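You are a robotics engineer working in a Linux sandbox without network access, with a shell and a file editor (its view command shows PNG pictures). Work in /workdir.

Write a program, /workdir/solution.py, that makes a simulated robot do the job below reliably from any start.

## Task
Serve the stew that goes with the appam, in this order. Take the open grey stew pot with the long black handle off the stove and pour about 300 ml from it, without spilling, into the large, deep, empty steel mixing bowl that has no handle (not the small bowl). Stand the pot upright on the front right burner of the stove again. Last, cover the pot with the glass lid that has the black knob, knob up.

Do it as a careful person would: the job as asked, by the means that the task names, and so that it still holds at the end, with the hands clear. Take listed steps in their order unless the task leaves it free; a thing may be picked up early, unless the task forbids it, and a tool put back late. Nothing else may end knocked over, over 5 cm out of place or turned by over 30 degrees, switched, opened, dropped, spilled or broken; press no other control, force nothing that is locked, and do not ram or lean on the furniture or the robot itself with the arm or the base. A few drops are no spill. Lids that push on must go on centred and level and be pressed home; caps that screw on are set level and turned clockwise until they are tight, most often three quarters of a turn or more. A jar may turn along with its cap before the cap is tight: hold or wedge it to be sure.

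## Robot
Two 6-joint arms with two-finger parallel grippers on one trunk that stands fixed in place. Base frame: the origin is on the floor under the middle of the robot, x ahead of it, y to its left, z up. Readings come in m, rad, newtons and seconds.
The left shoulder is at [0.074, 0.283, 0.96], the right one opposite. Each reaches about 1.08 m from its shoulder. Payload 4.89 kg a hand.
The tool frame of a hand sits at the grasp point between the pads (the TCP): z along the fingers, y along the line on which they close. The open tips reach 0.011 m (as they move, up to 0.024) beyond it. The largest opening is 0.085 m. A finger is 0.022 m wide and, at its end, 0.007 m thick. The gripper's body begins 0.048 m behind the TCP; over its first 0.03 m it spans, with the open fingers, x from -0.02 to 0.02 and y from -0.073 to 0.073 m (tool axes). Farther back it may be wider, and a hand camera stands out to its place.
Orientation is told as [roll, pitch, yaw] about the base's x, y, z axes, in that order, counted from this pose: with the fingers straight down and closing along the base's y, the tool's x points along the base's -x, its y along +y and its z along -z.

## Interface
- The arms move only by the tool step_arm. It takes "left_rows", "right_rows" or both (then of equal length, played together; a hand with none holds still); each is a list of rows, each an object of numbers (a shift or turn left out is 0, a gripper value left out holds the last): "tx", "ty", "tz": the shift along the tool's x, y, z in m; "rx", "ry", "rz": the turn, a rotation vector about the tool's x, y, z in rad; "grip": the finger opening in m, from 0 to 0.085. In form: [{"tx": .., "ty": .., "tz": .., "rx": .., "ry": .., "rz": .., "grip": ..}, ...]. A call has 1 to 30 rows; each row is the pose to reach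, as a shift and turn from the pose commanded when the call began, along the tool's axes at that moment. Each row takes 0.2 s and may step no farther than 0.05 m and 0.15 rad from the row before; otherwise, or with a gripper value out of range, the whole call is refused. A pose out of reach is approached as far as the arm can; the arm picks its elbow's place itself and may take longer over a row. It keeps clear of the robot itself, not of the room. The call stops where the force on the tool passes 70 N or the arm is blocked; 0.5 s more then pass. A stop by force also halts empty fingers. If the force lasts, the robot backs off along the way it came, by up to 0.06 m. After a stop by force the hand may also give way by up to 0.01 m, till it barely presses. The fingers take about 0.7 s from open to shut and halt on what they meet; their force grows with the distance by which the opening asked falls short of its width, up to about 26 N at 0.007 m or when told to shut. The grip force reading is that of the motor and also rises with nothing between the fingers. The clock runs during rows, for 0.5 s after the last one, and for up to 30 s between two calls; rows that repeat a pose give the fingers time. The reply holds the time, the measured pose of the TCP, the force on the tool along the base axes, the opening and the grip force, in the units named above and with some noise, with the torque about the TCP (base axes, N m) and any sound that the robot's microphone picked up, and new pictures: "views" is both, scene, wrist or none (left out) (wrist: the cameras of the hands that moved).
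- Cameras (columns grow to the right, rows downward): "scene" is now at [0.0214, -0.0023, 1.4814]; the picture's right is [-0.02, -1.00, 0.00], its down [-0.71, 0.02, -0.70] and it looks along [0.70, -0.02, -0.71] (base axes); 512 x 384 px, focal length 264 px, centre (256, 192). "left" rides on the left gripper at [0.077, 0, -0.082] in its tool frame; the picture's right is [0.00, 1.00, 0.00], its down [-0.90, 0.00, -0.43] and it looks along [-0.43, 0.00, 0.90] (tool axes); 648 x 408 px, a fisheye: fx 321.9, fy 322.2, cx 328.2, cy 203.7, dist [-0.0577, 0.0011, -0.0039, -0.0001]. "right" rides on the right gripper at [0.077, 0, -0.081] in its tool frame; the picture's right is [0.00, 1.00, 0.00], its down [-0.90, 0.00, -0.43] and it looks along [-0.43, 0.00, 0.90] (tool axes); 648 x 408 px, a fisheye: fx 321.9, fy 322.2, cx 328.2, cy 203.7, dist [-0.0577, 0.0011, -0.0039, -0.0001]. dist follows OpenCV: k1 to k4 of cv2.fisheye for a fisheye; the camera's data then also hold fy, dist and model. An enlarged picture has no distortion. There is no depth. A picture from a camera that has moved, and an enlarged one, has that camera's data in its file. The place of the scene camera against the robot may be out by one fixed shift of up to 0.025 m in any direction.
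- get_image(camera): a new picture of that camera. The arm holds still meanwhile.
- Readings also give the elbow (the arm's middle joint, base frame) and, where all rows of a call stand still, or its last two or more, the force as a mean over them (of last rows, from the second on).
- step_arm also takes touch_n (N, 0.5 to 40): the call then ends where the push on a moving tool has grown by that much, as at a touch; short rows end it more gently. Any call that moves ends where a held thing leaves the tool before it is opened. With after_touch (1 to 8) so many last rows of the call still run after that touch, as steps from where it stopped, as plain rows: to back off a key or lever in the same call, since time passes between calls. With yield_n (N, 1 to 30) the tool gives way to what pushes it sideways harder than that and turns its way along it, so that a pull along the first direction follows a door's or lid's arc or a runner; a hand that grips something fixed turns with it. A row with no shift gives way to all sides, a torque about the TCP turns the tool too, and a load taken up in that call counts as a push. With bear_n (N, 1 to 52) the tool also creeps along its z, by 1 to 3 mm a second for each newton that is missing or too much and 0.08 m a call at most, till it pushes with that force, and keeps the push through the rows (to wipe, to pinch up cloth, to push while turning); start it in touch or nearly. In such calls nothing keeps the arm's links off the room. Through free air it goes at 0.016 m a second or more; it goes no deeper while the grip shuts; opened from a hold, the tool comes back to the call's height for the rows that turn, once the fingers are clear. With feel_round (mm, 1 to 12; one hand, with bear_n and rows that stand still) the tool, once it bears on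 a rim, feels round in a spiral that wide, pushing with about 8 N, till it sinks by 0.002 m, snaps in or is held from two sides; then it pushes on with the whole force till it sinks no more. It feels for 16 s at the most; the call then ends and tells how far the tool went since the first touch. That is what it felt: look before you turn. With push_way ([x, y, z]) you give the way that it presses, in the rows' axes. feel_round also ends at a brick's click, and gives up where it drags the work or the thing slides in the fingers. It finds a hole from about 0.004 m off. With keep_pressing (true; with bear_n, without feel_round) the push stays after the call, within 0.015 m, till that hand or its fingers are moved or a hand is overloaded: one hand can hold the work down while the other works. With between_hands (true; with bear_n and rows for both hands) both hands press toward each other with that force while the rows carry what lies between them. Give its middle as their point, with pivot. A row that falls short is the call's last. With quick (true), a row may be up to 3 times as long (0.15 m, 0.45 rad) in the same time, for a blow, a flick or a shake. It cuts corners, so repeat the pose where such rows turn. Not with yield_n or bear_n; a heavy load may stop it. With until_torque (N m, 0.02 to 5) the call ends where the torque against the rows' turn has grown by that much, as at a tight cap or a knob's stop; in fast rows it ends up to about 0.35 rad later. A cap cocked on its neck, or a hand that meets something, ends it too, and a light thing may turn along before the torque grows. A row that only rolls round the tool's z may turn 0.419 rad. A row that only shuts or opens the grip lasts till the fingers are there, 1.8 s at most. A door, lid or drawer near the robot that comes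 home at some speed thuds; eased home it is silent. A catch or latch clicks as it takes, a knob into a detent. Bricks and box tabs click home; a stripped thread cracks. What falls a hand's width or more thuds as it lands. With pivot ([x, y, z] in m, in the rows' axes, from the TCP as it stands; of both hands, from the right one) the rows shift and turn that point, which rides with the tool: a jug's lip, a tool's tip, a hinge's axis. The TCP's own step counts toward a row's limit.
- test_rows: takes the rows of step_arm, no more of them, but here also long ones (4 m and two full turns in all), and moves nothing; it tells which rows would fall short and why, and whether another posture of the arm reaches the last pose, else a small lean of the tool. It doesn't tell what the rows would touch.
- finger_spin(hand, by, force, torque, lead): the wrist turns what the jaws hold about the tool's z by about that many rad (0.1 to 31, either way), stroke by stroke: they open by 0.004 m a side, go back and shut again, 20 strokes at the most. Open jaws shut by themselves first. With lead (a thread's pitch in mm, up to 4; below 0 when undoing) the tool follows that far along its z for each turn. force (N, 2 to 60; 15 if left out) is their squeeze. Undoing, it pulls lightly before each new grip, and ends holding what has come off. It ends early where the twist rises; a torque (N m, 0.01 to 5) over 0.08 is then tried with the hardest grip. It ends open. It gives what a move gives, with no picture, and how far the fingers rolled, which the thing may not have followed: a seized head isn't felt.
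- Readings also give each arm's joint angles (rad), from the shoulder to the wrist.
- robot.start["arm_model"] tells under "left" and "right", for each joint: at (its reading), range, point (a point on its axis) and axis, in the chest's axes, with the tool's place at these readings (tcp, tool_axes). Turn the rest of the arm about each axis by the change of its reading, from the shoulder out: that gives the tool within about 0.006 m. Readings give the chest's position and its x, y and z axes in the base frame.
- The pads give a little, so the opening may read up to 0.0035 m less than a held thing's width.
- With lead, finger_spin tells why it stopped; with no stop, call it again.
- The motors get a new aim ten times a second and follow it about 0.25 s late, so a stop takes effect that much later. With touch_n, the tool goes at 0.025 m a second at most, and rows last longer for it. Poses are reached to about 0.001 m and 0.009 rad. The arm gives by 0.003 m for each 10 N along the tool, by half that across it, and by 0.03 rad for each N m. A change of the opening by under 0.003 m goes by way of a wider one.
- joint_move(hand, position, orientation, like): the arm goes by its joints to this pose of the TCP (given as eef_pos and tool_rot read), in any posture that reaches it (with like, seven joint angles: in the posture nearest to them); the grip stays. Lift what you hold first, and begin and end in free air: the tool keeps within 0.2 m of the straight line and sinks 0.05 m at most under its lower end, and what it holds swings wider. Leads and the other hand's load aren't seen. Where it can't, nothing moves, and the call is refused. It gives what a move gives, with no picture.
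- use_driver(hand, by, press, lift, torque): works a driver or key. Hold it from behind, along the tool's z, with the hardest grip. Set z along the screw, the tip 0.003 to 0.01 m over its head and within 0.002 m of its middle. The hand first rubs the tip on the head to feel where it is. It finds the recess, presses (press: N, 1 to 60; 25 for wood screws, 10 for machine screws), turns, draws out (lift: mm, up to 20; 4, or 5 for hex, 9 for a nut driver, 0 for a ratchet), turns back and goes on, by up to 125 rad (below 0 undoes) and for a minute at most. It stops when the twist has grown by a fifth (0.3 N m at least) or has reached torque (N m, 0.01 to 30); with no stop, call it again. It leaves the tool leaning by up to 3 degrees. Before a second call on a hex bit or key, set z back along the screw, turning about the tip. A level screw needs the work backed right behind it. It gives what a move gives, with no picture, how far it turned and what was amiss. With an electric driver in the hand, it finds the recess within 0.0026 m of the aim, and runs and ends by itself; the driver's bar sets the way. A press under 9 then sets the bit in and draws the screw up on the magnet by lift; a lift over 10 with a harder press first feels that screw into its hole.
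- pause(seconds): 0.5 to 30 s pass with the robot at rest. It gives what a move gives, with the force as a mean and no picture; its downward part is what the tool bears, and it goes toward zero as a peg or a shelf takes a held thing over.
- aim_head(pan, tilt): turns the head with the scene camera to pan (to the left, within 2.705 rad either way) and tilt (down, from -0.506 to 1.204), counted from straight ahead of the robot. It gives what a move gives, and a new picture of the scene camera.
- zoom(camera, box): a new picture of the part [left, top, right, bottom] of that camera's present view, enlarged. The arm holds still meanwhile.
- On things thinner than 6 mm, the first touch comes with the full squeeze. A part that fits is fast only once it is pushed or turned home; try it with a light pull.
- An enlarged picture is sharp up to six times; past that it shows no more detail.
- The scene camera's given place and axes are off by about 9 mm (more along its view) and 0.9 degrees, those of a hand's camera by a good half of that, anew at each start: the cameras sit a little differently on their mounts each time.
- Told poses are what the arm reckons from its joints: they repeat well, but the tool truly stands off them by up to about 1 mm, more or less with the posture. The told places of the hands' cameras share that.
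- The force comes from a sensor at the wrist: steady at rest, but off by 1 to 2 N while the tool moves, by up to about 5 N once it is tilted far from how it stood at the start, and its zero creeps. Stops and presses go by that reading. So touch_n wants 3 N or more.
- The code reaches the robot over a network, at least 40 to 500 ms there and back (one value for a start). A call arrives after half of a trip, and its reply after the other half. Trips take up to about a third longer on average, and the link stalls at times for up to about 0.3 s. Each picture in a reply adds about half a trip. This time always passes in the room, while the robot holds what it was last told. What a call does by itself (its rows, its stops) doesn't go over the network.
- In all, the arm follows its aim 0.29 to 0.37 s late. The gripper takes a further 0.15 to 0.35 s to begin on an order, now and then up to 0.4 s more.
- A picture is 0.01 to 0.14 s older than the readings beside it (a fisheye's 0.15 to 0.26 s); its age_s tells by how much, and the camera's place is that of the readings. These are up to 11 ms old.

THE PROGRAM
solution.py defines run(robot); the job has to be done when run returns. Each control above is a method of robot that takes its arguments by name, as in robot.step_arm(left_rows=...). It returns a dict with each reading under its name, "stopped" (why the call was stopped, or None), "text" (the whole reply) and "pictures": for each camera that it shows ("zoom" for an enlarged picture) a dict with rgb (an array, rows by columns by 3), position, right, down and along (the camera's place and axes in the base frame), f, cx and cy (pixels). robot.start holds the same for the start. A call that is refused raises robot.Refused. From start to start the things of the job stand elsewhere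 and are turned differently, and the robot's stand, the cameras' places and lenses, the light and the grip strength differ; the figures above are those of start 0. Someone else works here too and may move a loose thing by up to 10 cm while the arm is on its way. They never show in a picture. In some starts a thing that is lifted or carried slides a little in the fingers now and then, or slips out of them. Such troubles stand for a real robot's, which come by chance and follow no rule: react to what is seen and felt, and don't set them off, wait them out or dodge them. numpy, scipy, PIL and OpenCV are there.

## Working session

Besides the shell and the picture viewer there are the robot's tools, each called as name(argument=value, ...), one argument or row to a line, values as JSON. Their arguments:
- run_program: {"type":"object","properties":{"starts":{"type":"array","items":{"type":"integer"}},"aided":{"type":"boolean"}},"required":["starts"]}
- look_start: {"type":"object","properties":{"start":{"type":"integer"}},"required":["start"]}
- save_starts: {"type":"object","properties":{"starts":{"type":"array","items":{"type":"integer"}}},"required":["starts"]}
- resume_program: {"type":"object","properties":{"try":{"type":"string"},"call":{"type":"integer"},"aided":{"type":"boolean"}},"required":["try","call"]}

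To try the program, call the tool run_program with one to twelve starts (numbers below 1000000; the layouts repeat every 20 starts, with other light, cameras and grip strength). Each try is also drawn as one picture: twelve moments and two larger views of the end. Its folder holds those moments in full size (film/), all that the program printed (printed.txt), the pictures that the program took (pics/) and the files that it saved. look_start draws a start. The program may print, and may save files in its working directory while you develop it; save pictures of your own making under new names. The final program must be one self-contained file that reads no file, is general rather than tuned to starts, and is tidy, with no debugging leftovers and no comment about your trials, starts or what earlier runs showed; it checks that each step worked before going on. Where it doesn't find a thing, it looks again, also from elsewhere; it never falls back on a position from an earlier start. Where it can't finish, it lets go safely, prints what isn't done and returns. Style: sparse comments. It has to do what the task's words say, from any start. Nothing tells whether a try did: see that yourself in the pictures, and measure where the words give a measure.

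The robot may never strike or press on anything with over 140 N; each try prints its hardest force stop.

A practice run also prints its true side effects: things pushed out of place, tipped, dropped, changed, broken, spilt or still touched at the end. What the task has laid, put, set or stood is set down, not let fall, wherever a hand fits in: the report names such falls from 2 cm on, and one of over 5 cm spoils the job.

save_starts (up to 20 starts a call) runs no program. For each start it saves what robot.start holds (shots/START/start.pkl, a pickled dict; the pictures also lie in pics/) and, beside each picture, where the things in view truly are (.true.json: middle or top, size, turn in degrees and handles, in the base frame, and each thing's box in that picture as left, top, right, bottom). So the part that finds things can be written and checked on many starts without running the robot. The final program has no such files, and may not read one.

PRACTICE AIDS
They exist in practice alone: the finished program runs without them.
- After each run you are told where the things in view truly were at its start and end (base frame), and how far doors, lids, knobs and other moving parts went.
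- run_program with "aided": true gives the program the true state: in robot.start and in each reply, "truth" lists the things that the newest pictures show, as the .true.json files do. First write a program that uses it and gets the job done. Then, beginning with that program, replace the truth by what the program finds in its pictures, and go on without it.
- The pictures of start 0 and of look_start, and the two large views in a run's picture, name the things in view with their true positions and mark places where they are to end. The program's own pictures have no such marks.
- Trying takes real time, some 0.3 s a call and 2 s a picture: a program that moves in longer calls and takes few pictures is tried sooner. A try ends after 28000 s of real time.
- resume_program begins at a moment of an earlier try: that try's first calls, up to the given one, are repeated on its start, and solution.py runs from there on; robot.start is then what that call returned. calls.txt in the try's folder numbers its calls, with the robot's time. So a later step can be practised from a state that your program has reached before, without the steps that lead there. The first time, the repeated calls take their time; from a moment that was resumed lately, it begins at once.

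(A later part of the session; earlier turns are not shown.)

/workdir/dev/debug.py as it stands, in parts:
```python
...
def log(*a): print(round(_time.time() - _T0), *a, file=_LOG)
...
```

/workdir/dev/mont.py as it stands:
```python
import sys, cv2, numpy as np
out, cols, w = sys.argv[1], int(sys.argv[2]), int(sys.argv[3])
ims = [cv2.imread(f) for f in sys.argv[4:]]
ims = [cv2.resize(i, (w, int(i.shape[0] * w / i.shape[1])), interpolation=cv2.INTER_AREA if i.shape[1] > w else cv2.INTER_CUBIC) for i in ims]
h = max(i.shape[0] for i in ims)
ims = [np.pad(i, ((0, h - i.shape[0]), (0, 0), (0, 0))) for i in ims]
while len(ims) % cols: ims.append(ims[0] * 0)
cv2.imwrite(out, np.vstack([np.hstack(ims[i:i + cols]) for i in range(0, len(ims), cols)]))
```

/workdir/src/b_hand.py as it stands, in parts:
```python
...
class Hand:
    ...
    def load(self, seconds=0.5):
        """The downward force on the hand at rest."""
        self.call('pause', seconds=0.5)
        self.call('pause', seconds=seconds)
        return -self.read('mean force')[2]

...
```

run_program(
  starts=[21,24,25],
)

```text
start 21: the program crashed; ended at 253 s after 143 calls; force stops 0; side effects: none; picture: runs/023_start21/film.png
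truly, at the start (base frame, m): stew pot middle [0.793, 0.305, 0.985], turned -90.0 degrees; steel mixing bowl middle [0.606, -0.114, 0.847], turned -113.0 degrees; large glass lid middle [0.592, -0.423, 0.829], turned -170.0 degrees; front right burner knob middle [0.666, 0.29, 0.854], turned to 0.0 degrees (shut 0.0, open 150.0); back right burner knob middle [0.666, 0.41, 0.854], turned to 0.0 degrees (shut 0.0, open 150.0)
truly, at the end (base frame, m): stew pot middle [0.808, 0.312, 0.985], turned -90.0 degrees; steel mixing bowl middle [0.606, -0.114, 0.847], turned -113.0 degrees; large glass lid middle [0.592, -0.423, 0.829], turned -170.0 degrees; front right burner knob middle [0.666, 0.29, 0.854], turned to 0.0 degrees (shut 0.0, open 150.0); pan support middle [0.842, 0.3, 0.917], turned -44.0 degrees; burner head middle [0.842, 0.3, 0.909], turned 48.0 degrees; back right burner knob middle [0.666, 0.41, 0.854], turned to 0.0 degrees (shut 0.0, open 150.0); back left burner knob middle [0.666, 0.54, 0.854], turned to 150.0 degrees (shut 0.0, open 150.0); batter pot middle [0.85, -0.29, 0.846], turned -90.0 degrees; fluted dinner plate middle [0.808, 0.671, 0.949], turned -90.0 degrees; appam pancake middle [0.806, 0.675, 0.948]; top drawer middle [0.758, -0.18, 0.681], slid to 0.0 (shut 0.0, open 0.475); pan support middle [0.842, 0.65, 0.916], turned -70.0 degrees; burner head middle [0.842, 0.65, 0.909], turned -30.0 degrees; front left burner knob middle [0.666, 0.66, 0.854], turned to 0.0 degrees (shut 0.0, open 150.0); appam pan middle [0.878, -0.035, 0.826], turned -90.0 degrees
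truly, parts that move: front right burner knob turns from 0 (shut) to 150 (open) degrees: 0 at the start, 0 to 0 on the way, 0 at the end; back right burner knob turns from 0 (shut) to 150 (open) degrees: 0 at the start, 0 to 0 on the way, 0 at the end; back left burner knob turns from 0 (shut) to 150 (open) degrees: 150 at the start, 150 to 150 on the way, 150 at the end; front left burner knob turns from 0 (shut) to 150 (open) degrees: 0 at the start, 0 to 0 on the way, 0 at the end; top drawer slides from 0 (shut) to 475 (open) mm: 0 at the start, 0 to 0 on the way, 0 at the end
clock: 128.0
left_eef_pos: [0.5229, 0.0789, 1.0239]
left_tool_rot: [-1.485, 0.518, 1.779]
left_contact_force: [3.0, 1.4, -24.1]
left_mean force: [3.44, 1.3, -23.46]
left_moment: [2.32, 0.79, -0.05]
left_opening: 0.0664
left_finger_force: 32.6
left_joint angles: [0.73, 0.272, 0.0, 1.92, 0.504, -2.464, -0.958]
left_elbow: [0.14, 0.3389, 1.3691]
right_eef_pos: [0.6124, -0.265, 1.1148]
right_tool_rot: [0.0, 1.105, -1.575]
right_contact_force: [-0.6, -0.9, -0.3]
right_mean force: [-0.63, -0.87, 0.06]
right_moment: [0.18, -0.07, 0.04]
right_opening: 0.0852
right_finger_force: 0.0
right_joint angles: [-0.354, 0.18, 0.0, 1.642, 1.222, 0.576, 0.885]
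right_elbow: [0.134, -0.4401, 1.3781]
chest position: [0.0005, 0.0001, 0.96]
chest axes: [[1.0, 0.0, -0.0004], [0.0, 1.0, 0.0], [0.0004, 0.0, 1.0]]
head pan, tilt: [-0.108, 0.845]
Traceback (most recent call last):
  File "solution.py", line 975, in run
    bowl_views(j, 'bowl')
    ~~~~~~~~~~^^^^^^^^^^^
  File "solution.py", line 946, in bowl_views
    j.right.watch(c + eye, c - 0.02 * UP) if k else j.right.move(c + [0.03, 0, 0.2], DOWN)
    ~~~~~~~~~~~~~^^^^^^^^^^^^^^^^^^^^^^^^
  File "solution.py", line 410, in watch
    self.move(eye - R @ self.eye, R)
    ~~~~~~~~~^^^^^^^^^^^^^^^^^^^^^^^
  File "solution.py", line 375, in move
    return self.play([(p0 + s * shift, rot(s * spin) @ R0) for s in shares], **options)
           ~~~~~~~~~^^^^^^^^^^^^^^^^^^^^^^^^^^^^^^^^^^^^^^^^^^^^^^^^^^^^^^^^^^^^^^^^^^^
  File "solution.py", line 898, in g
    try: r = f(self, *a, **k)
             ~^^^^^^^^^^^^^^^
  File "solution.py", line 362, in play
    raise (Slip if 'left the tool' in why else Trouble)(f'{self.name} hand: {why}')
<run_path>.Trouble: right hand: a pose is out of reach

start 24: the program crashed; ended at 293 s after 143 calls; force stops 0; side effects: none; picture: runs/023_start24/film.png
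truly, at the start (base frame, m): stew pot middle [0.793, 0.254, 0.985], turned -90.0 degrees; steel mixing bowl middle [0.609, -0.071, 0.847], turned -122.0 degrees; large glass lid middle [0.638, -0.324, 0.829], turned -88.0 degrees
truly, at the end (base frame, m): stew pot middle [0.805, 0.259, 0.985], turned -90.0 degrees; steel mixing bowl middle [0.609, -0.071, 0.847], turned -122.0 degrees; large glass lid middle [0.638, -0.324, 0.829], turned -88.0 degrees; front right burner knob middle [0.666, 0.24, 0.854], turned to 0.0 degrees (shut 0.0, open 150.0); pan support middle [0.844, 0.248, 0.917], turned -44.0 degrees; burner head middle [0.842, 0.25, 0.909], turned 48.0 degrees; back right burner knob middle [0.666, 0.36, 0.854], turned to 0.0 degrees (shut 0.0, open 150.0); back left burner knob middle [0.666, 0.49, 0.854], turned to 150.0 degrees (shut 0.0, open 150.0); appam pan middle [0.878, -0.085, 0.826], turned -90.0 degrees; fluted dinner plate middle [0.808, 0.621, 0.949], turned -90.0 degrees; appam pancake middle [0.806, 0.625, 0.948]; pan support middle [0.842, 0.6, 0.916], turned -70.0 degrees; burner head middle [0.842, 0.6, 0.909], turned -30.0 degrees; front left burner knob middle [0.666, 0.61, 0.854], turned to 0.0 degrees (shut 0.0, open 150.0)
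truly, parts that move: front right burner knob turns from 0 (shut) to 150 (open) degrees: 0 at the start, 0 to 0 on the way, 0 at the end; back right burner knob turns from 0 (shut) to 150 (open) degrees: 0 at the start, 0 to 0 on the way, 0 at the end; back left burner knob turns from 0 (shut) to 150 (open) degrees: 150 at the start, 150 to 150 on the way, 150 at the end; front left burner knob turns from 0 (shut) to 150 (open) degrees: 0 at the start, 0 to 0 on the way, 0 at the end; top drawer slides from 0 (shut) to 475 (open) mm: 0 at the start, 0 to 0 on the way, 0 at the end
clock: 151.8
left_eef_pos: [0.5221, 0.118, 1.0224]
left_tool_rot: [-1.487, 0.531, 1.77]
left_contact_force: [2.9, -1.8, -22.9]
left_mean force: [2.86, -1.88, -22.67]
left_moment: [2.33, 1.03, 0.33]
left_opening: 0.0667
left_finger_force: 31.7
left_joint angles: [0.654, 0.195, 0.0, 2.026, 0.548, -2.379, -0.963]
left_elbow: [0.121, 0.364, 1.3771]
right_eef_pos: [0.6125, -0.2251, 1.1138]
right_tool_rot: [0.0, 1.103, -1.569]
right_contact_force: [2.3, 3.3, -2.8]
right_mean force: [2.42, 3.18, -2.57]
right_moment: [0.15, 0.1, 0.22]
right_opening: 0.0853
right_finger_force: 0.0
right_joint angles: [-0.283, 0.169, 0.0, 1.677, 1.339, 0.543, 0.995]
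right_elbow: [0.1311, -0.4331, 1.3792]
chest position: [0.0005, -0.0003, 0.96]
chest axes: [[1.0, 0.0, -0.0004], [0.0, 1.0, 0.0], [0.0004, 0.0, 1.0]]
head pan, tilt: [-0.031, 0.836]
Traceback (most recent call last):
  File "solution.py", line 975, in run
    bowl_views(j, 'bowl')
    ~~~~~~~~~~^^^^^^^^^^^
  File "solution.py", line 946, in bowl_views
    j.right.watch(c + eye, c - 0.02 * UP) if k else j.right.move(c + [0.03, 0, 0.2], DOWN)
    ~~~~~~~~~~~~~^^^^^^^^^^^^^^^^^^^^^^^^
  File "solution.py", line 410, in watch
    self.move(eye - R @ self.eye, R)
    ~~~~~~~~~^^^^^^^^^^^^^^^^^^^^^^^
  File "solution.py", line 375, in move
    return self.play([(p0 + s * shift, rot(s * spin) @ R0) for s in shares], **options)
           ~~~~~~~~~^^^^^^^^^^^^^^^^^^^^^^^^^^^^^^^^^^^^^^^^^^^^^^^^^^^^^^^^^^^^^^^^^^^
  File "solution.py", line 898, in g
    try: r = f(self, *a, **k)
             ~^^^^^^^^^^^^^^^
  File "solution.py", line 362, in play
    raise (Slip if 'left the tool' in why else Trouble)(f'{self.name} hand: {why}')
<run_path>.Trouble: right hand: a pose is out of reach

start 25: the program crashed; ended at 287 s after 149 calls; force stops 0; side effects: none; picture: runs/023_start25/film.png
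truly, at the start (base frame, m): stew pot middle [0.693, 0.304, 0.985], turned -90.0 degrees; steel mixing bowl middle [0.494, -0.013, 0.847], turned -84.0 degrees; large glass lid middle [0.49, -0.304, 0.829], turned 28.0 degrees; back right burner knob middle [0.566, 0.41, 0.854], turned to 0.0 degrees (shut 0.0, open 150.0); front right burner knob middle [0.566, 0.29, 0.854], turned to 0.0 degrees (shut 0.0, open 150.0); pan support middle [0.742, 0.3, 0.917], turned -44.0 degrees; back left burner knob middle [0.566, 0.54, 0.854], turned to 150.0 degrees (shut 0.0, open 150.0)
truly, at the end (base frame, m): stew pot middle [0.705, 0.308, 0.985], turned -90.0 degrees; steel mixing bowl middle [0.494, -0.013, 0.847], turned -84.0 degrees; large glass lid middle [0.49, -0.304, 0.829], turned 28.0 degrees; front right burner knob middle [0.566, 0.29, 0.854], turned to 0.0 degrees (shut 0.0, open 150.0); pan support middle [0.742, 0.3, 0.917], turned -44.0 degrees; burner head middle [0.742, 0.3, 0.909], turned 48.0 degrees; back right burner knob middle [0.566, 0.41, 0.854], turned to 0.0 degrees (shut 0.0, open 150.0); back left burner knob middle [0.566, 0.54, 0.854], turned to 150.0 degrees (shut 0.0, open 150.0); fluted dinner plate middle [0.708, 0.671, 0.949], turned -90.0 degrees; appam pan middle [0.778, -0.035, 0.826], turned -90.0 degrees; appam pancake middle [0.706, 0.675, 0.948]; pan support middle [0.742, 0.65, 0.916], turned -70.0 degrees; burner head middle [0.742, 0.65, 0.909], turned -30.0 degrees; front left burner knob middle [0.566, 0.66, 0.854], turned to 0.0 degrees (shut 0.0, open 150.0)
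truly, parts that move: back right burner knob turns from 0 (shut) to 150 (open) degrees: 0 at the start, 0 to 0 on the way, 0 at the end; front right burner knob turns from 0 (shut) to 150 (open) degrees: 0 at the start, 0 to 0 on the way, 0 at the end; back left burner knob turns from 0 (shut) to 150 (open) degrees: 150 at the start, 150 to 150 on the way, 150 at the end; front left burner knob turns from 0 (shut) to 150 (open) degrees: 0 at the start, 0 to 0 on the way, 0 at the end; top drawer slides from 0 (shut) to 475 (open) mm: 0 at the start, 0 to 0 on the way, 0 at the end
clock: 153.6
left_eef_pos: [0.3982, 0.1817, 1.0289]
left_tool_rot: [-1.492, 0.562, 1.78]
left_contact_force: [-0.4, 0.5, -17.1]
left_mean force: [-0.39, 0.46, -17.2]
left_moment: [2.15, 1.78, -0.16]
left_opening: 0.0692
left_finger_force: 28.5
left_joint angles: [0.757, -0.086, 0.0, 2.313, 0.548, -2.492, -0.922]
left_elbow: [0.029, 0.44, 1.3831]
right_eef_pos: [0.4918, -0.1659, 1.1216]
right_tool_rot: [0.014, 1.104, -1.557]
right_contact_force: [-1.4, -0.8, -0.2]
right_mean force: [-1.4, -0.88, -0.3]
right_moment: [0.06, 0.0, -0.2]
right_opening: 0.0851
right_finger_force: 0.0
right_joint angles: [-0.227, -0.133, 0.0, 1.988, 1.438, 0.513, 1.093]
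right_elbow: [0.007, -0.4, 1.381]
chest position: [0.0003, 0.0002, 0.96]
chest axes: [[1.0, 0.0, -0.0003], [0.0, 1.0, -0.0001], [0.0003, 0.0001, 1.0]]
head pan, tilt: [-0.012, 0.757]
Traceback (most recent call last):
  File "solution.py", line 975, in run
    bowl_views(j, 'bowl')
    ~~~~~~~~~~^^^^^^^^^^^
  File "solution.py", line 946, in bowl_views
    j.right.watch(c + eye, c - 0.02 * UP) if k else j.right.move(c + [0.03, 0, 0.2], DOWN)
    ~~~~~~~~~~~~~^^^^^^^^^^^^^^^^^^^^^^^^
  File "solution.py", line 410, in watch
    self.move(eye - R @ self.eye, R)
    ~~~~~~~~~^^^^^^^^^^^^^^^^^^^^^^^
  File "solution.py", line 375, in move
    return self.play([(p0 + s * shift, rot(s * spin) @ R0) for s in shares], **options)
           ~~~~~~~~~^^^^^^^^^^^^^^^^^^^^^^^^^^^^^^^^^^^^^^^^^^^^^^^^^^^^^^^^^^^^^^^^^^^
  File "solution.py", line 898, in g
    try: r = f(self, *a, **k)
             ~^^^^^^^^^^^^^^^
  File "solution.py", line 362, in play
    raise (Slip if 'left the tool' in why else Trouble)(f'{self.name} hand: {why}')
<run_path>.Trouble: right hand: a pose is out of reach
```

```bash
cd /workdir; cat > dev/t_w.py <<'E'
import re, sys, numpy as np, ast
for run in sys.argv[1:]:
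    print(run)
    for l in open(run + '/log.txt'):
        if ' W ' not in l: continue
        t = l.split(); tag = t[2]
        v = [ast.literal_eval(x) for x in re.findall(r'\[[^\]]*\]', l)]
        M, F, p, c, n = map(np.array, v)
        arm = (c - p - 33 * n) / 1000; arm[2] = 0
        L = np.linalg.norm(arm); ax = np.cross(arm / L, [0, 0, -1.0])
        print('  %-7s t %s F %.2f  M %.3f  lever %.4f  M/L %.2f' % (tag, t[3], -F[2], M @ ax, L, M @ ax / L))
E
python dev/t_w.py runs/023_start*; cd runs/023_start24; python - <<'E'
import pickle, cv2, glob
for f in ['pre0','pre1','pre2','post0','post1','post2','bowl0','bowl1']:
    cv2.imwrite(f'/tmp/d/c_{f}.png', pickle.load(open(f+'.pkl','rb'))['rgb'][:,:,::-1])
E
cd /workdir; python dev/mont.py /tmp/d/m.png 4 480 /tmp/d/c_pre?.png /tmp/d/c_bowl0.png /tmp/d/c_post?.png /tmp/d/c_bowl1.png
```

```text
runs/023_start21
  level0  t 97.1 F 23.44  M 2.535  lever 0.1303  M/L 19.46
  level0  t 102.0 F 23.84  M 2.543  lever 0.1303  M/L 19.52
  level0  t 106.8 F 23.06  M 2.573  lever 0.1303  M/L 19.74
  level0  t 111.7 F 23.62  M 2.533  lever 0.1303  M/L 19.43
  arrive  t 128.0 F 23.46  M 2.439  lever 0.1247  M/L 19.55
  dry     t 133.8 F 23.40  M 2.431  lever 0.1245  M/L 19.52
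  dry     t 139.9 F 23.74  M 2.459  lever 0.1246  M/L 19.74
  26      t 149.7 F 22.15  M 2.275  lever 0.1245  M/L 18.28
  same    t 152.8 F 22.24  M 2.283  lever 0.1245  M/L 18.34
  31      t 162.6 F 20.11  M 2.086  lever 0.1246  M/L 16.74
  same    t 165.7 F 20.27  M 2.072  lever 0.1246  M/L 16.63
  dry     t 170.9 F 21.04  M 2.048  lever 0.1246  M/L 16.44
  dry     t 176.2 F 20.35  M 2.082  lever 0.1245  M/L 16.73
  level1  t 193.8 F 20.19  M 2.164  lever 0.1311  M/L 16.51
  level1  t 198.6 F 20.95  M 2.115  lever 0.1311  M/L 16.13
  level1  t 203.4 F 20.28  M 2.129  lever 0.1311  M/L 16.25
  level1  t 208.3 F 20.48  M 2.160  lever 0.1311  M/L 16.48
runs/023_start24
  level0  t 115.6 F 23.82  M 2.593  lever 0.1290  M/L 20.10
  level0  t 121.2 F 24.20  M 2.578  lever 0.1290  M/L 19.99
  level0  t 126.8 F 23.55  M 2.611  lever 0.1290  M/L 20.25
  level0  t 132.4 F 23.88  M 2.579  lever 0.1290  M/L 20.00
  arrive  t 151.8 F 22.67  M 2.547  lever 0.1234  M/L 20.65
  dry     t 158.8 F 22.88  M 2.534  lever 0.1229  M/L 20.62
  dry     t 164.7 F 22.91  M 2.535  lever 0.1231  M/L 20.58
  26      t 175.3 F 21.78  M 2.382  lever 0.1231  M/L 19.35
  same    t 178.9 F 21.94  M 2.368  lever 0.1231  M/L 19.24
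  31      t 189.4 F 19.49  M 2.201  lever 0.1231  M/L 17.88
  same    t 193.0 F 19.41  M 2.222  lever 0.1231  M/L 18.05
  dry     t 198.9 F 19.83  M 2.184  lever 0.1231  M/L 17.74
  dry     t 205.9 F 19.67  M 2.175  lever 0.1230  M/L 17.68
  level1  t 225.0 F 20.40  M 2.228  lever 0.1290  M/L 17.26
  level1  t 230.7 F 20.88  M 2.193  lever 0.1291  M/L 16.99
  level1  t 236.4 F 20.60  M 2.194  lever 0.1291  M/L 17.00
  level1  t 242.1 F 21.18  M 2.188  lever 0.1291  M/L 16.95
runs/023_start25
  level0  t 120.3 F 18.15  M 2.797  lever 0.1320  M/L 21.19
  level0  t 125.6 F 18.38  M 2.774  lever 0.1320  M/L 21.01
  level0  t 130.8 F 17.87  M 2.791  lever 0.1320  M/L 21.14
  level0  t 136.1 F 18.05  M 2.790  lever 0.1320  M/L 21.13
  arrive  t 153.6 F 17.20  M 2.689  lever 0.1257  M/L 21.38
  dry     t 160.1 F 17.06  M 2.702  lever 0.1257  M/L 21.50
  dry     t 165.8 F 16.74  M 2.689  lever 0.1256  M/L 21.40
  26      t 176.1 F 15.79  M 2.564  lever 0.1258  M/L 20.38
  same    t 179.4 F 15.71  M 2.555  lever 0.1258  M/L 20.31
  31      t 189.7 F 14.14  M 2.350  lever 0.1261  M/L 18.64
  same    t 193.1 F 14.13  M 2.359  lever 0.1261  M/L 18.71
  dry     t 199.0 F 13.95  M 2.342  lever 0.1257  M/L 18.64
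  dry     t 204.7 F 14.16  M 2.346  lever 0.1255  M/L 18.70
  level1  t 223.3 F 14.79  M 2.426  lever 0.1322  M/L 18.35
  level1  t 228.6 F 15.21  M 2.418  lever 0.1322  M/L 18.29
  level1  t 233.9 F 14.90  M 2.424  lever 0.1322  M/L 18.33
  level1  t 239.1 F 15.66  M 2.391  lever 0.1322  M/L 18.08
```

View /tmp/d/m.png

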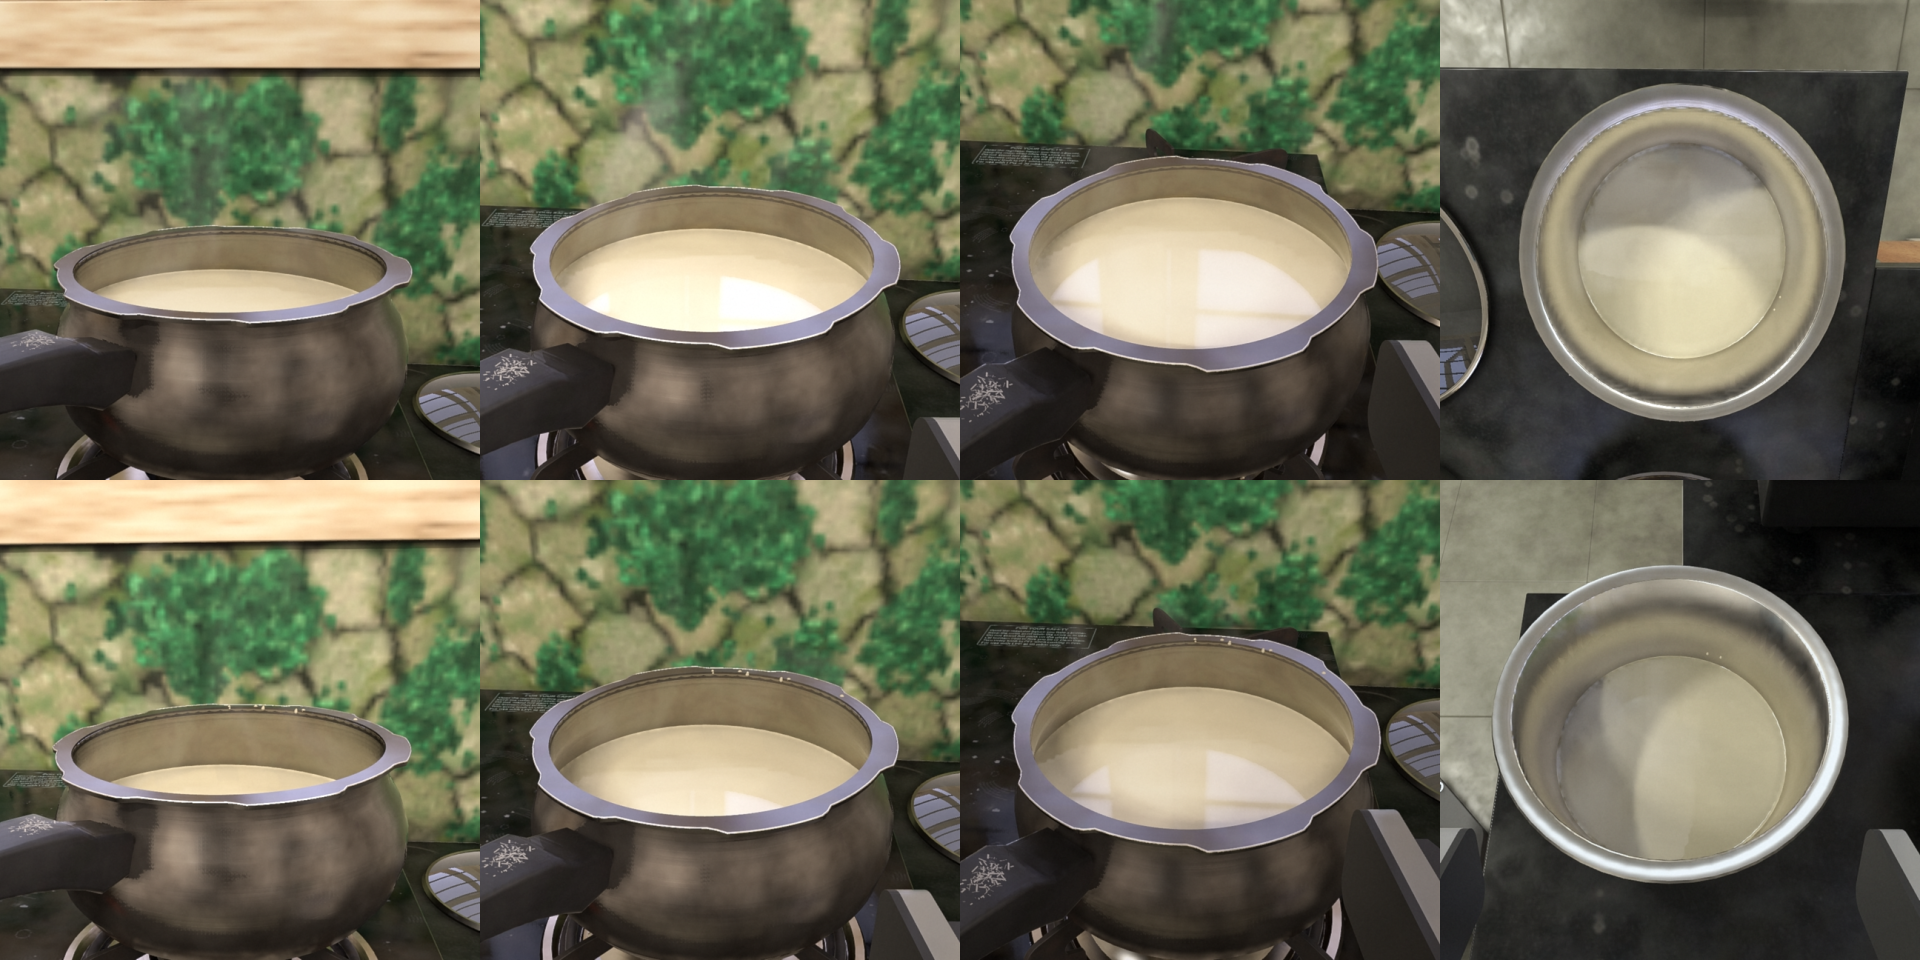

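```bash
cd /workdir && cat build.sh && wc -l src/*.py && cat src/c_job.py
```

```text
#!/bin/sh
cd /workdir; cat src/a_geom.py src/b_hand.py src/c_job.py "$@" > solution.py; python -m py_compile solution.py && python -m pyflakes solution.py 2>/dev/null; wc -l solution.py
  316 src/a_geom.py
  154 src/b_hand.py
  414 src/c_job.py
  884 total


# ---------------------------------------------------------------- the job

# Joint angles that turn the left wrist over, from fingers down to fingers level.
WRIST_TURN = [(-0.1, -0.1, 0, 1.6, 1.3, 0.6, -0.3), (-0.1, -0.1, 0, 1.6, 1.0, 0.25, -0.3),
              (-0.1, -0.1, 0, 1.6, 0.8, -0.25, -0.3), (-0.1, -0.1, 0, 1.6, 0.4, -0.25, -0.3),
              (-0.1, -0.1, 0, 1.6, 0.0, -0.5, -0.3), (-0.1, -0.1, 0, 1.6, 0.0, -1.0, -0.3),
              (-0.1, -0.1, 0, 1.6, 0.0, -1.6, -0.5), (0.1, 0.0, 0, 1.6, 0.0, -2.2, -0.7)]
WRIST_DOWN = (-0.1, -0.2, 0, 1.47, 1.26, 1.57, -0.1)
LEFT_REST, RIGHT_REST = np.array([0.5, 0.35, 1.3]), np.array([0.3, -0.6, 1.25])
STOVE_VIEWS = np.array([[0.6, 0.33, 1.3], [0.6, 0.12, 1.3], [0.6, 0.55, 1.3]])
COUNTER_VIEWS = np.array([[0.48, -0.25, 1.27], [0.55, -0.5, 1.22], [0.55, -0.02, 1.22]])
CARRY_HEIGHT, READY_TILT, FIRST_TILT = 0.05, 13.0, 26.0


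class Job:
    def __init__(self, robot):
        readings = dict(robot.start)
        self.left, self.right = Hand(robot, 'left', readings), Hand(robot, 'right', readings)
        self.troubles = (Trouble, robot.Refused)
        self.bowl = self.pot = self.burner = self.hold = None
        self.poured, self.stands, self.covered = 0.0, True, False

    def run(self):
        try:
            self.persist(self.serve, 4)
            self.persist(self.cover_pot, 6)
        except self.troubles:
            steps = {'pouring the stew': self.served(), 'standing the pot on its burner': self.stands,
                     'covering the pot': self.covered}
            print('Not done:', ', '.join(step for step, done in steps.items() if not done) or 'clearing the hands')
        else:
            print(f'Done: about {self.poured:.0f} ml served, the pot is back on its burner and covered.')

    def persist(self, step, attempts):
        for remaining in reversed(range(attempts)):
            try:
                return step()
            except self.troubles as trouble:
                print(f'Trouble: {trouble}')
                if not remaining or self.hold:
                    raise

    def served(self):
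        return self.poured > PORTION - LEEWAY

    def on_burner(self, pot):
        return np.linalg.norm(pot.centre - self.burner) < 0.02 and pot.slope() < 6

    # ---- finding things

    def search(self, kind, z):
        """Find a thing on the counter with the right hand's camera, and confirm it from close by."""
        hand = self.right
        for view in COUNTER_VIEWS:
            hand.move(view, DOWN)
            for guess in kind.spot(hand.look(), z, (0.3, -0.85), (0.85, 0.25), 0.5):
                hand.move(np.r_[guess.centre[:2], z + 0.22], DOWN)
                thing = guess.again(hand.look(), 0.75)
                if thing:
                    return thing
        raise Trouble(f"the {kind.__name__.lower()} wasn't found")

    def watch_stove(self):
        self.right.watch(self.pot.centre + [-0.1, -0.24, 0.28], self.pot.centre + 0.03 * UP)

    def see(self, guess, enough=0.75):
        """The thing as the right hand sees it near the guess, or None."""
        pic = self.right.look(guess.centre, guess.radius + 0.045)
        fits = []
        for turn in np.r_[np.zeros((1, 3)), 0.1 * heading(np.arange(4) * np.pi / 2)]:
            fits.append(guess.moved(0, turn).find(pic, 0.03, 0.1))
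            if fits[-1].seen > 0.75:
                break
        return max((fit for fit in fits if fit.seen > enough), key=lambda fit: fit.seen, default=None)

    def pot_from_above(self):
        """Pictures of the pot with the wrist rolled three ways, each with the pot as it shows there."""
        hand = self.left
        for view in STOVE_VIEWS:
            hand.move(view, leaning(0, 5))
            for pot in Pot.spot(hand.look(), POT_Z, (0.5, -0.05), (0.98, 0.7), 0.35):
                sights = []
                for roll in (-90, 0, 90):
                    R = leaning(0, 15, roll)
                    hand.move(pot.centre - [0.04, 0, 0] - 0.17 * R[:, 2], R)
                    pic = hand.look(pot.centre - [0.03, 0, 0], 0.17)
                    pot = pot.again(pic, 0.8)
                    if not pot:
                        break
                    sights.append((pic, pot))
                else:
                    return sights
        raise Trouble("the pot wasn't found")

    def measure_pot(self, sights):
        """Add a view from the front, and fix the pot, its handle, its burner and both cameras' mounts."""
        left, right, pot = self.left, self.right, sights[-1][1]
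        self.pot = pot
        self.watch_stove()
        left.move(pot.centre + [-0.18, 0, 0.085], leaning(5, 82, 180))
        front = left.look(pot.centre - [0.02, 0, 0.04], 0.17)
        views = [(pic, seen.trace(pic, 0.001)[1]) for pic, seen in (*sights, (front, pot.find(front)))]
        pot, mount = pot.fit(views, calibrate=True)
        if pot.seen < 0.8:
            raise Trouble('the pot was moved')
        left.mount = left.mount + mount
        pics = [remounted(pic, mount) for pic, _ in views]
        self.pot = pot.turned_to_handle(pics[:3])
        if self.burner is None:
            self.burner = pot.burner(pics)
        self.stands = self.on_burner(pot)

        pic = right.look(pot.centre, 0.13)
        seen = pot.find(pic)
        if seen.seen < 0.7 or np.linalg.norm(seen.centre - pot.centre) > 0.025:
            raise Trouble('the pot was moved')
        view = pic, seen.trace(pic, 0.001)[1]
        right.mount = right.mount + pot.fit([view], shift=0.0005, tilt=0.003, turn=0.003, calibrate=True)[1]

    def bowl_stays(self):
        """Look at the bowl again; tells whether it is still where it was."""
        old = self.bowl.centre
        for eye in ([0, -0.19, 0.33], [0.08, -0.14, 0.36], [-0.08, -0.2, 0.33]):
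            self.right.watch(old + eye, old + [0, 0.05, 0.02])
            for centre in circle_centres(self.right.look(), BOWL_R, old[2], old[:2] - 0.12, old[:2] + 0.12, 0.45):
                stays = flat(centre - old) < 0.012
                self.bowl = self.bowl if stays else Bowl(centre)
                return stays
        self.bowl = None
        raise Trouble('the bowl is out of sight')

    # ---- the pot

    def serve(self):
        if not self.served() and not self.bowl:
            self.bowl = self.search(Bowl, BOWL_Z)
        self.right.move(RIGHT_REST, DOWN)
        sights = self.pot_from_above()
        self.left.move(LEFT_REST, DOWN)
        self.left.postures(WRIST_TURN)
        try:
            self.measure_pot(sights)
            if self.served() and self.stands:
                return
            self.take_pot()
            try:
                if not self.served():
                    self.pour()
            except Slip:
                raise
            except self.troubles:
                self.return_pot()
                raise
            self.return_pot()
        finally:
            self.clear_stove()

    def clear_stove(self):
        """Take both hands away, the left one empty and pointing down again."""
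        hand = self.left
        if self.hold and hand.grip(0.0) > 0.05:
            hand.move(hand.aim[0] - 0.3 * UP, step=0.002, touch=7)
            self.leave_handle()
        elif self.hold:
            self.hold = None
            hand.move(hand.aim[0] - 0.07 * hand.aim[1][:, 2], step=0.01)
        self.right.move(RIGHT_REST, DOWN)
        hand.move(np.r_[hand.aim[0][:2], 1.25], grip=0.085)
        hand.postures([*WRIST_TURN[::-1], WRIST_DOWN])

    def seat_grip(self, grip):
        """Feel for the pot's wall and the ledge under the handle, and shut the fingers there."""
        hand, below = self.left, grip.LEDGE + 0.005
        if hand.move(*grip.pose(grip.WALL + 0.01, below), step=0.005, touch=4):
            return False
        if not hand.move(*grip.pose(grip.WALL - 0.007, below), step=0.001, touch=3):
            return False
        out = grip.corner(hand)[0] + 0.002
        hand.move(*grip.pose(out, below))
        if not hand.move(*grip.pose(out, grip.LEDGE - 0.007), step=0.001, touch=3):
            return False
        below = grip.corner(hand)[1]
        if out > grip.WALL + 0.006 or below > grip.LEDGE + 0.0035:
            return False
        hand.play([grip.pose(out, below, roll) for roll in (51, 48, 46, 44, 43)])
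        return 0.061 < hand.grip(0.0) < 0.073

    def leave_handle(self):
        hand, grip = self.left, HandleGrip(self.hold.thing() if self.hold else self.pot)
        self.hold = None
        hand.grip(float(np.clip(hand.read('opening') + 0.004, grip.OPENING, 0.085)))
        out, below = grip.corner(hand)
        low = max(below, grip.LEDGE) + 0.005
        hand.move(*grip.pose(out + 0.004, low, 55), step=0.003, turn=0.06)
        hand.move(*grip.pose(0.22, low, 55), step=0.02)
        hand.move(*grip.pose(0.23, -0.05))

    def take_pot(self):
        hand, grip = self.left, HandleGrip(self.pot)
        path = [grip.pose(0.23, -0.05), grip.pose(0.21, grip.LEDGE + 0.005), grip.pose(0.09, grip.LEDGE, 43)]
        if not hand.reaches(path):
            raise Trouble("the pot's handle is out of reach")
        hand.move(*path[0], grip=grip.OPENING)
        blocked = hand.move(*path[1], step=0.005, touch=8)
        empty, seen = hand.load(), self.see(self.pot)
        if blocked or not seen or flat(seen.centre - self.pot.centre) > 0.004:
            raise Trouble('the pot was moved')
        if self.seat_grip(grip):
            self.hold, self.stands = Hold(hand, self.pot), False
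            p, R = hand.aim
            hand.move(p + 0.014 * UP, rot(0.04 * np.cross(UP, grip.way)) @ R, step=0.003, turn=0.01)
            if hand.load() - empty > 12 and hand.read('opening') > 0.06:
                hand.move(p + CARRY_HEIGHT * UP, step=0.006, gently=True)
                self.check_hold()
                return
            hand.move(p, R, step=0.003, turn=0.01, touch=10)
        self.leave_handle()
        raise Trouble("the pot's handle wasn't gripped well")

    def check_hold(self, slack=0.0):
        """Measure how the pot sits in the fingers; a change within the slack (degrees) is passed over."""
        expected = self.hold.thing()
        seen = self.see(expected)
        if self.left.read('opening') < 0.05:
            raise Slip('the pot is no longer in the hand')
        if seen and np.degrees(np.linalg.norm(rotvec(seen.axes @ expected.axes.T))) > slack:
            self.hold = Hold(self.left, seen)

    def pouring(self, yaw, tilt, height=None):
        """The hand's pose with the pot's far lip over the middle of the bowl."""
        way = heading(self.pot.handle())
        turn = rot(UP * np.radians(yaw)) @ rot(np.cross(way, UP) * np.radians(tilt))
        lip = self.bowl.centre + (0.116 - 0.001 * tilt) * UP
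        if height is not None:
            lip[2] = height
        return self.hold.pose(lip + POT_R * turn @ way, turn @ self.pot.axes)

    def carry_to_bowl(self):
        """Bring the pot over the bowl, tilted but not yet pouring. Returns how far it is turned."""
        hand, high = self.left, self.burner[2] + CARRY_HEIGHT
        for _ in range(6):
            if not self.bowl_stays():
                continue
            for yaw in np.array([116, 101, 86, 131, 71]) - np.degrees(self.pot.handle()):
                if hand.reaches([self.pouring(yaw, 0, high), self.pouring(yaw, READY_TILT), self.pouring(yaw, 38)]):
                    break
            else:
                raise Trouble('the bowl is out of reach')
            hand.move(*self.pouring(yaw, 0, high), step=0.025, turn=0.04, gently=True)
            self.check_hold()
            if self.bowl_stays():
                hand.move(*self.pouring(yaw, READY_TILT), step=0.012, turn=0.03, gently=True)
                return yaw
        raise Trouble("the bowl doesn't stay in place")

    def raise_pot(self):
        """Level the pot at carrying height."""
        pot = self.hold.thing()
        axes = rot(UP * (pot.handle() - self.pot.handle())) @ self.pot.axes
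        centre = np.r_[pot.centre[:2], self.burner[2] + CARRY_HEIGHT]
        self.left.move(*self.hold.pose(centre, axes), step=0.012, turn=0.03, gently=True)

    def pour(self):
        """Pour most of it, weigh, and top up. The force reading shifts with the pose, so it is taken at one pose."""
        hand, tilt, yaw = self.left, FIRST_TILT, None
        ramp = (1 - np.cos(np.linspace(0, np.pi, 12)[1:])) / 2
        for _ in range(8):
            if yaw is None:
                yaw = self.carry_to_bowl()
                before = hand.load(2)
            if not self.bowl_stays():
                self.raise_pot()
                yaw = None
                continue
            self.check_hold(slack=1.5)
            shares = (*ramp, *[1] * 8, *ramp[-2::-1], 0)
            hand.play([self.pouring(yaw, READY_TILT + share * (tilt - READY_TILT)) for share in shares])
            after = hand.load(2)
            if hand.read('opening') < 0.05:
                raise Slip('the pot is no longer in the hand')
            self.poured, before = self.poured + (before - after) * ML_PER_NEWTON, after
            if self.served():
                return
            tilt += min((PORTION - self.poured - 28) / 22, 5)
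        raise Trouble(f'only about {self.poured:.0f} ml came out')

    def return_pot(self):
        hand = self.left

        def over_burner(height):
            return self.hold.pose(self.burner + height * UP, self.pot.axes)

        self.raise_pot()
        hand.move(*over_burner(CARRY_HEIGHT), step=0.025, turn=0.04, gently=True)
        self.watch_stove()
        self.check_hold()
        hand.move(*over_burner(0.012), step=0.008, turn=0.03, gently=True)
        self.check_hold()
        hand.move(*over_burner(0.008), step=0.002, turn=0.01)
        if not hand.move(*over_burner(-0.02), step=0.001, touch=7):
            raise Trouble("the pot didn't meet the burner")
        self.leave_handle()
        pot = self.see(Pot(self.burner, self.pot.axes))
        if not (pot and self.on_burner(pot)):
            raise Trouble("the pot doesn't stand well on its burner")
        self.pot, self.stands = pot, True

    # ---- the lid

    def knob_attitude(self, hand, point):
        """The left hand leans to reach far, with its camera on the upper side."""
        return DOWN if hand is self.right else leaning(hand.azimuth(point) - 20, 25, 180)

    def take_lid(self, hand, lid):
        """Grip the knob and lift the lid clear. Returns the hold."""
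        R = self.knob_attitude(hand, lid.centre)
        hand.move(lid.knob() + 0.13 * UP, R, grip=0.085)
        for _ in range(6):
            if not hand.reaches([(lid.knob(), R), (lid.knob() + 0.13 * UP, R)]):
                raise Trouble('the lid is out of reach')
            hand.move(lid.knob() + 0.07 * UP)
            found = lid.again(hand.look(), 0.5)
            if not found:
                raise Trouble('the lid is not where it was')
            still, lid = flat(found.centre - lid.centre) < 0.004, found
            if still:
                break
        empty = hand.load()
        hand.settle()
        hand.move(lid.knob() + 0.025 * UP)
        if hand.move(lid.knob(), step=0.004, touch=4):
            hand.move(hand.aim[0] + 0.003 * UP)
        if hand.aim[0][2] > lid.knob()[2] + 0.008 or not 0.04 < hand.grip(0.0) < 0.056:
            raise Trouble("the lid's knob was missed")
        hold = Hold(hand, lid)
        hand.move(hand.aim[0] + 0.025 * UP, step=0.005)
        if hand.load() - empty < 2:
            raise Trouble("the lid doesn't hang free")
        return hold

    def put_lid(self, hold, centre):
        """Lower the lid, level, till it rests."""
        hand, lid = hold.hand, hold.thing()
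        level = rot(np.cross(lid.axes[:, 2], UP)) @ lid.axes
        hand.settle()
        hand.move(*hold.pose(centre + 0.025 * UP, level), step=0.015, gently=True)
        if not hand.move(*hold.pose(centre - 0.025 * UP, level), step=0.002, touch=4):
            raise Trouble('the lid found no support')
        hand.grip(0.085)

    def free_hand(self, hand):
        """Set down what the hand may still hold, open it and raise it."""
        if 0.02 < hand.read('opening') < 0.07:
            hand.move(np.r_[hand.aim[0][:2], LID_Z + 0.03], step=0.003, touch=4)
        hand.grip(0.085)
        hand.move(hand.aim[0] + np.clip(1.19 - hand.aim[0][2], 0, 0.12) * UP, step=0.02)

    def lid_within_reach(self):
        """Find the lid; where it lies too far for the left hand, the right one moves it towards the bowl."""
        lid = self.search(Lid, LID_Z)
        if flat(lid.centre - self.left.base) < 0.97:
            return lid
        try:
            hold = self.take_lid(self.right, lid)
            spot = hold.thing().centre - 0.025 * UP
            spot[0] = min(spot[0], self.bowl.centre[0])
            while flat(spot - self.left.base) > 0.93 and flat(spot - self.bowl.centre) > 0.24:
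                spot[1] += 0.005
            self.put_lid(hold, spot)
        finally:
            self.free_hand(self.right)
        return self.search(Lid, LID_Z)

    def lid_on_pot(self):
        """Look down on the pot. Returns the lid if it lies there."""
        hand, centre = self.left, self.pot.centre
        hand.move(centre + 0.16 * UP, self.knob_attitude(hand, centre))
        lid = Cover(centre).again(hand.look(), 0.6)
        self.covered = bool(lid) and np.linalg.norm(lid.centre - centre) < 0.012 and lid.slope() < 8
        return lid

    def lay_lid(self, lid):
        hand, rim = self.left, self.pot.centre
        try:
            hold = self.take_lid(hand, lid)
            way, above = hand.aim[0] - rim, rim + 0.11 * UP
            if flat(way) > 0.25:
                hand.move(hand.aim[0] + 0.1 * UP, step=0.03, gently=True)
                hand.move(above + np.r_[way[:2], 0] * 0.25 / flat(way), gently=True)
            hand.move(np.r_[hand.aim[0][:2], above[2]])
            hand.move(above, self.knob_attitude(hand, rim), gently=True)
            self.watch_stove()
            seen = self.see(hold.thing(), 0.45)
            self.put_lid(Hold(hand, seen) if seen else hold, rim)
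        finally:
            self.free_hand(hand)

    def cover_pot(self):
        self.right.move(RIGHT_REST, DOWN)
        lid = self.lid_on_pot()
        if not self.covered:
            if not lid:
                lid = self.lid_within_reach()
                self.right.move(RIGHT_REST, DOWN)
            self.lay_lid(lid)
            self.lid_on_pot()
        if not self.covered:
            raise Trouble("the lid doesn't sit well on the pot")


def run(robot):
    Job(robot).run()
```

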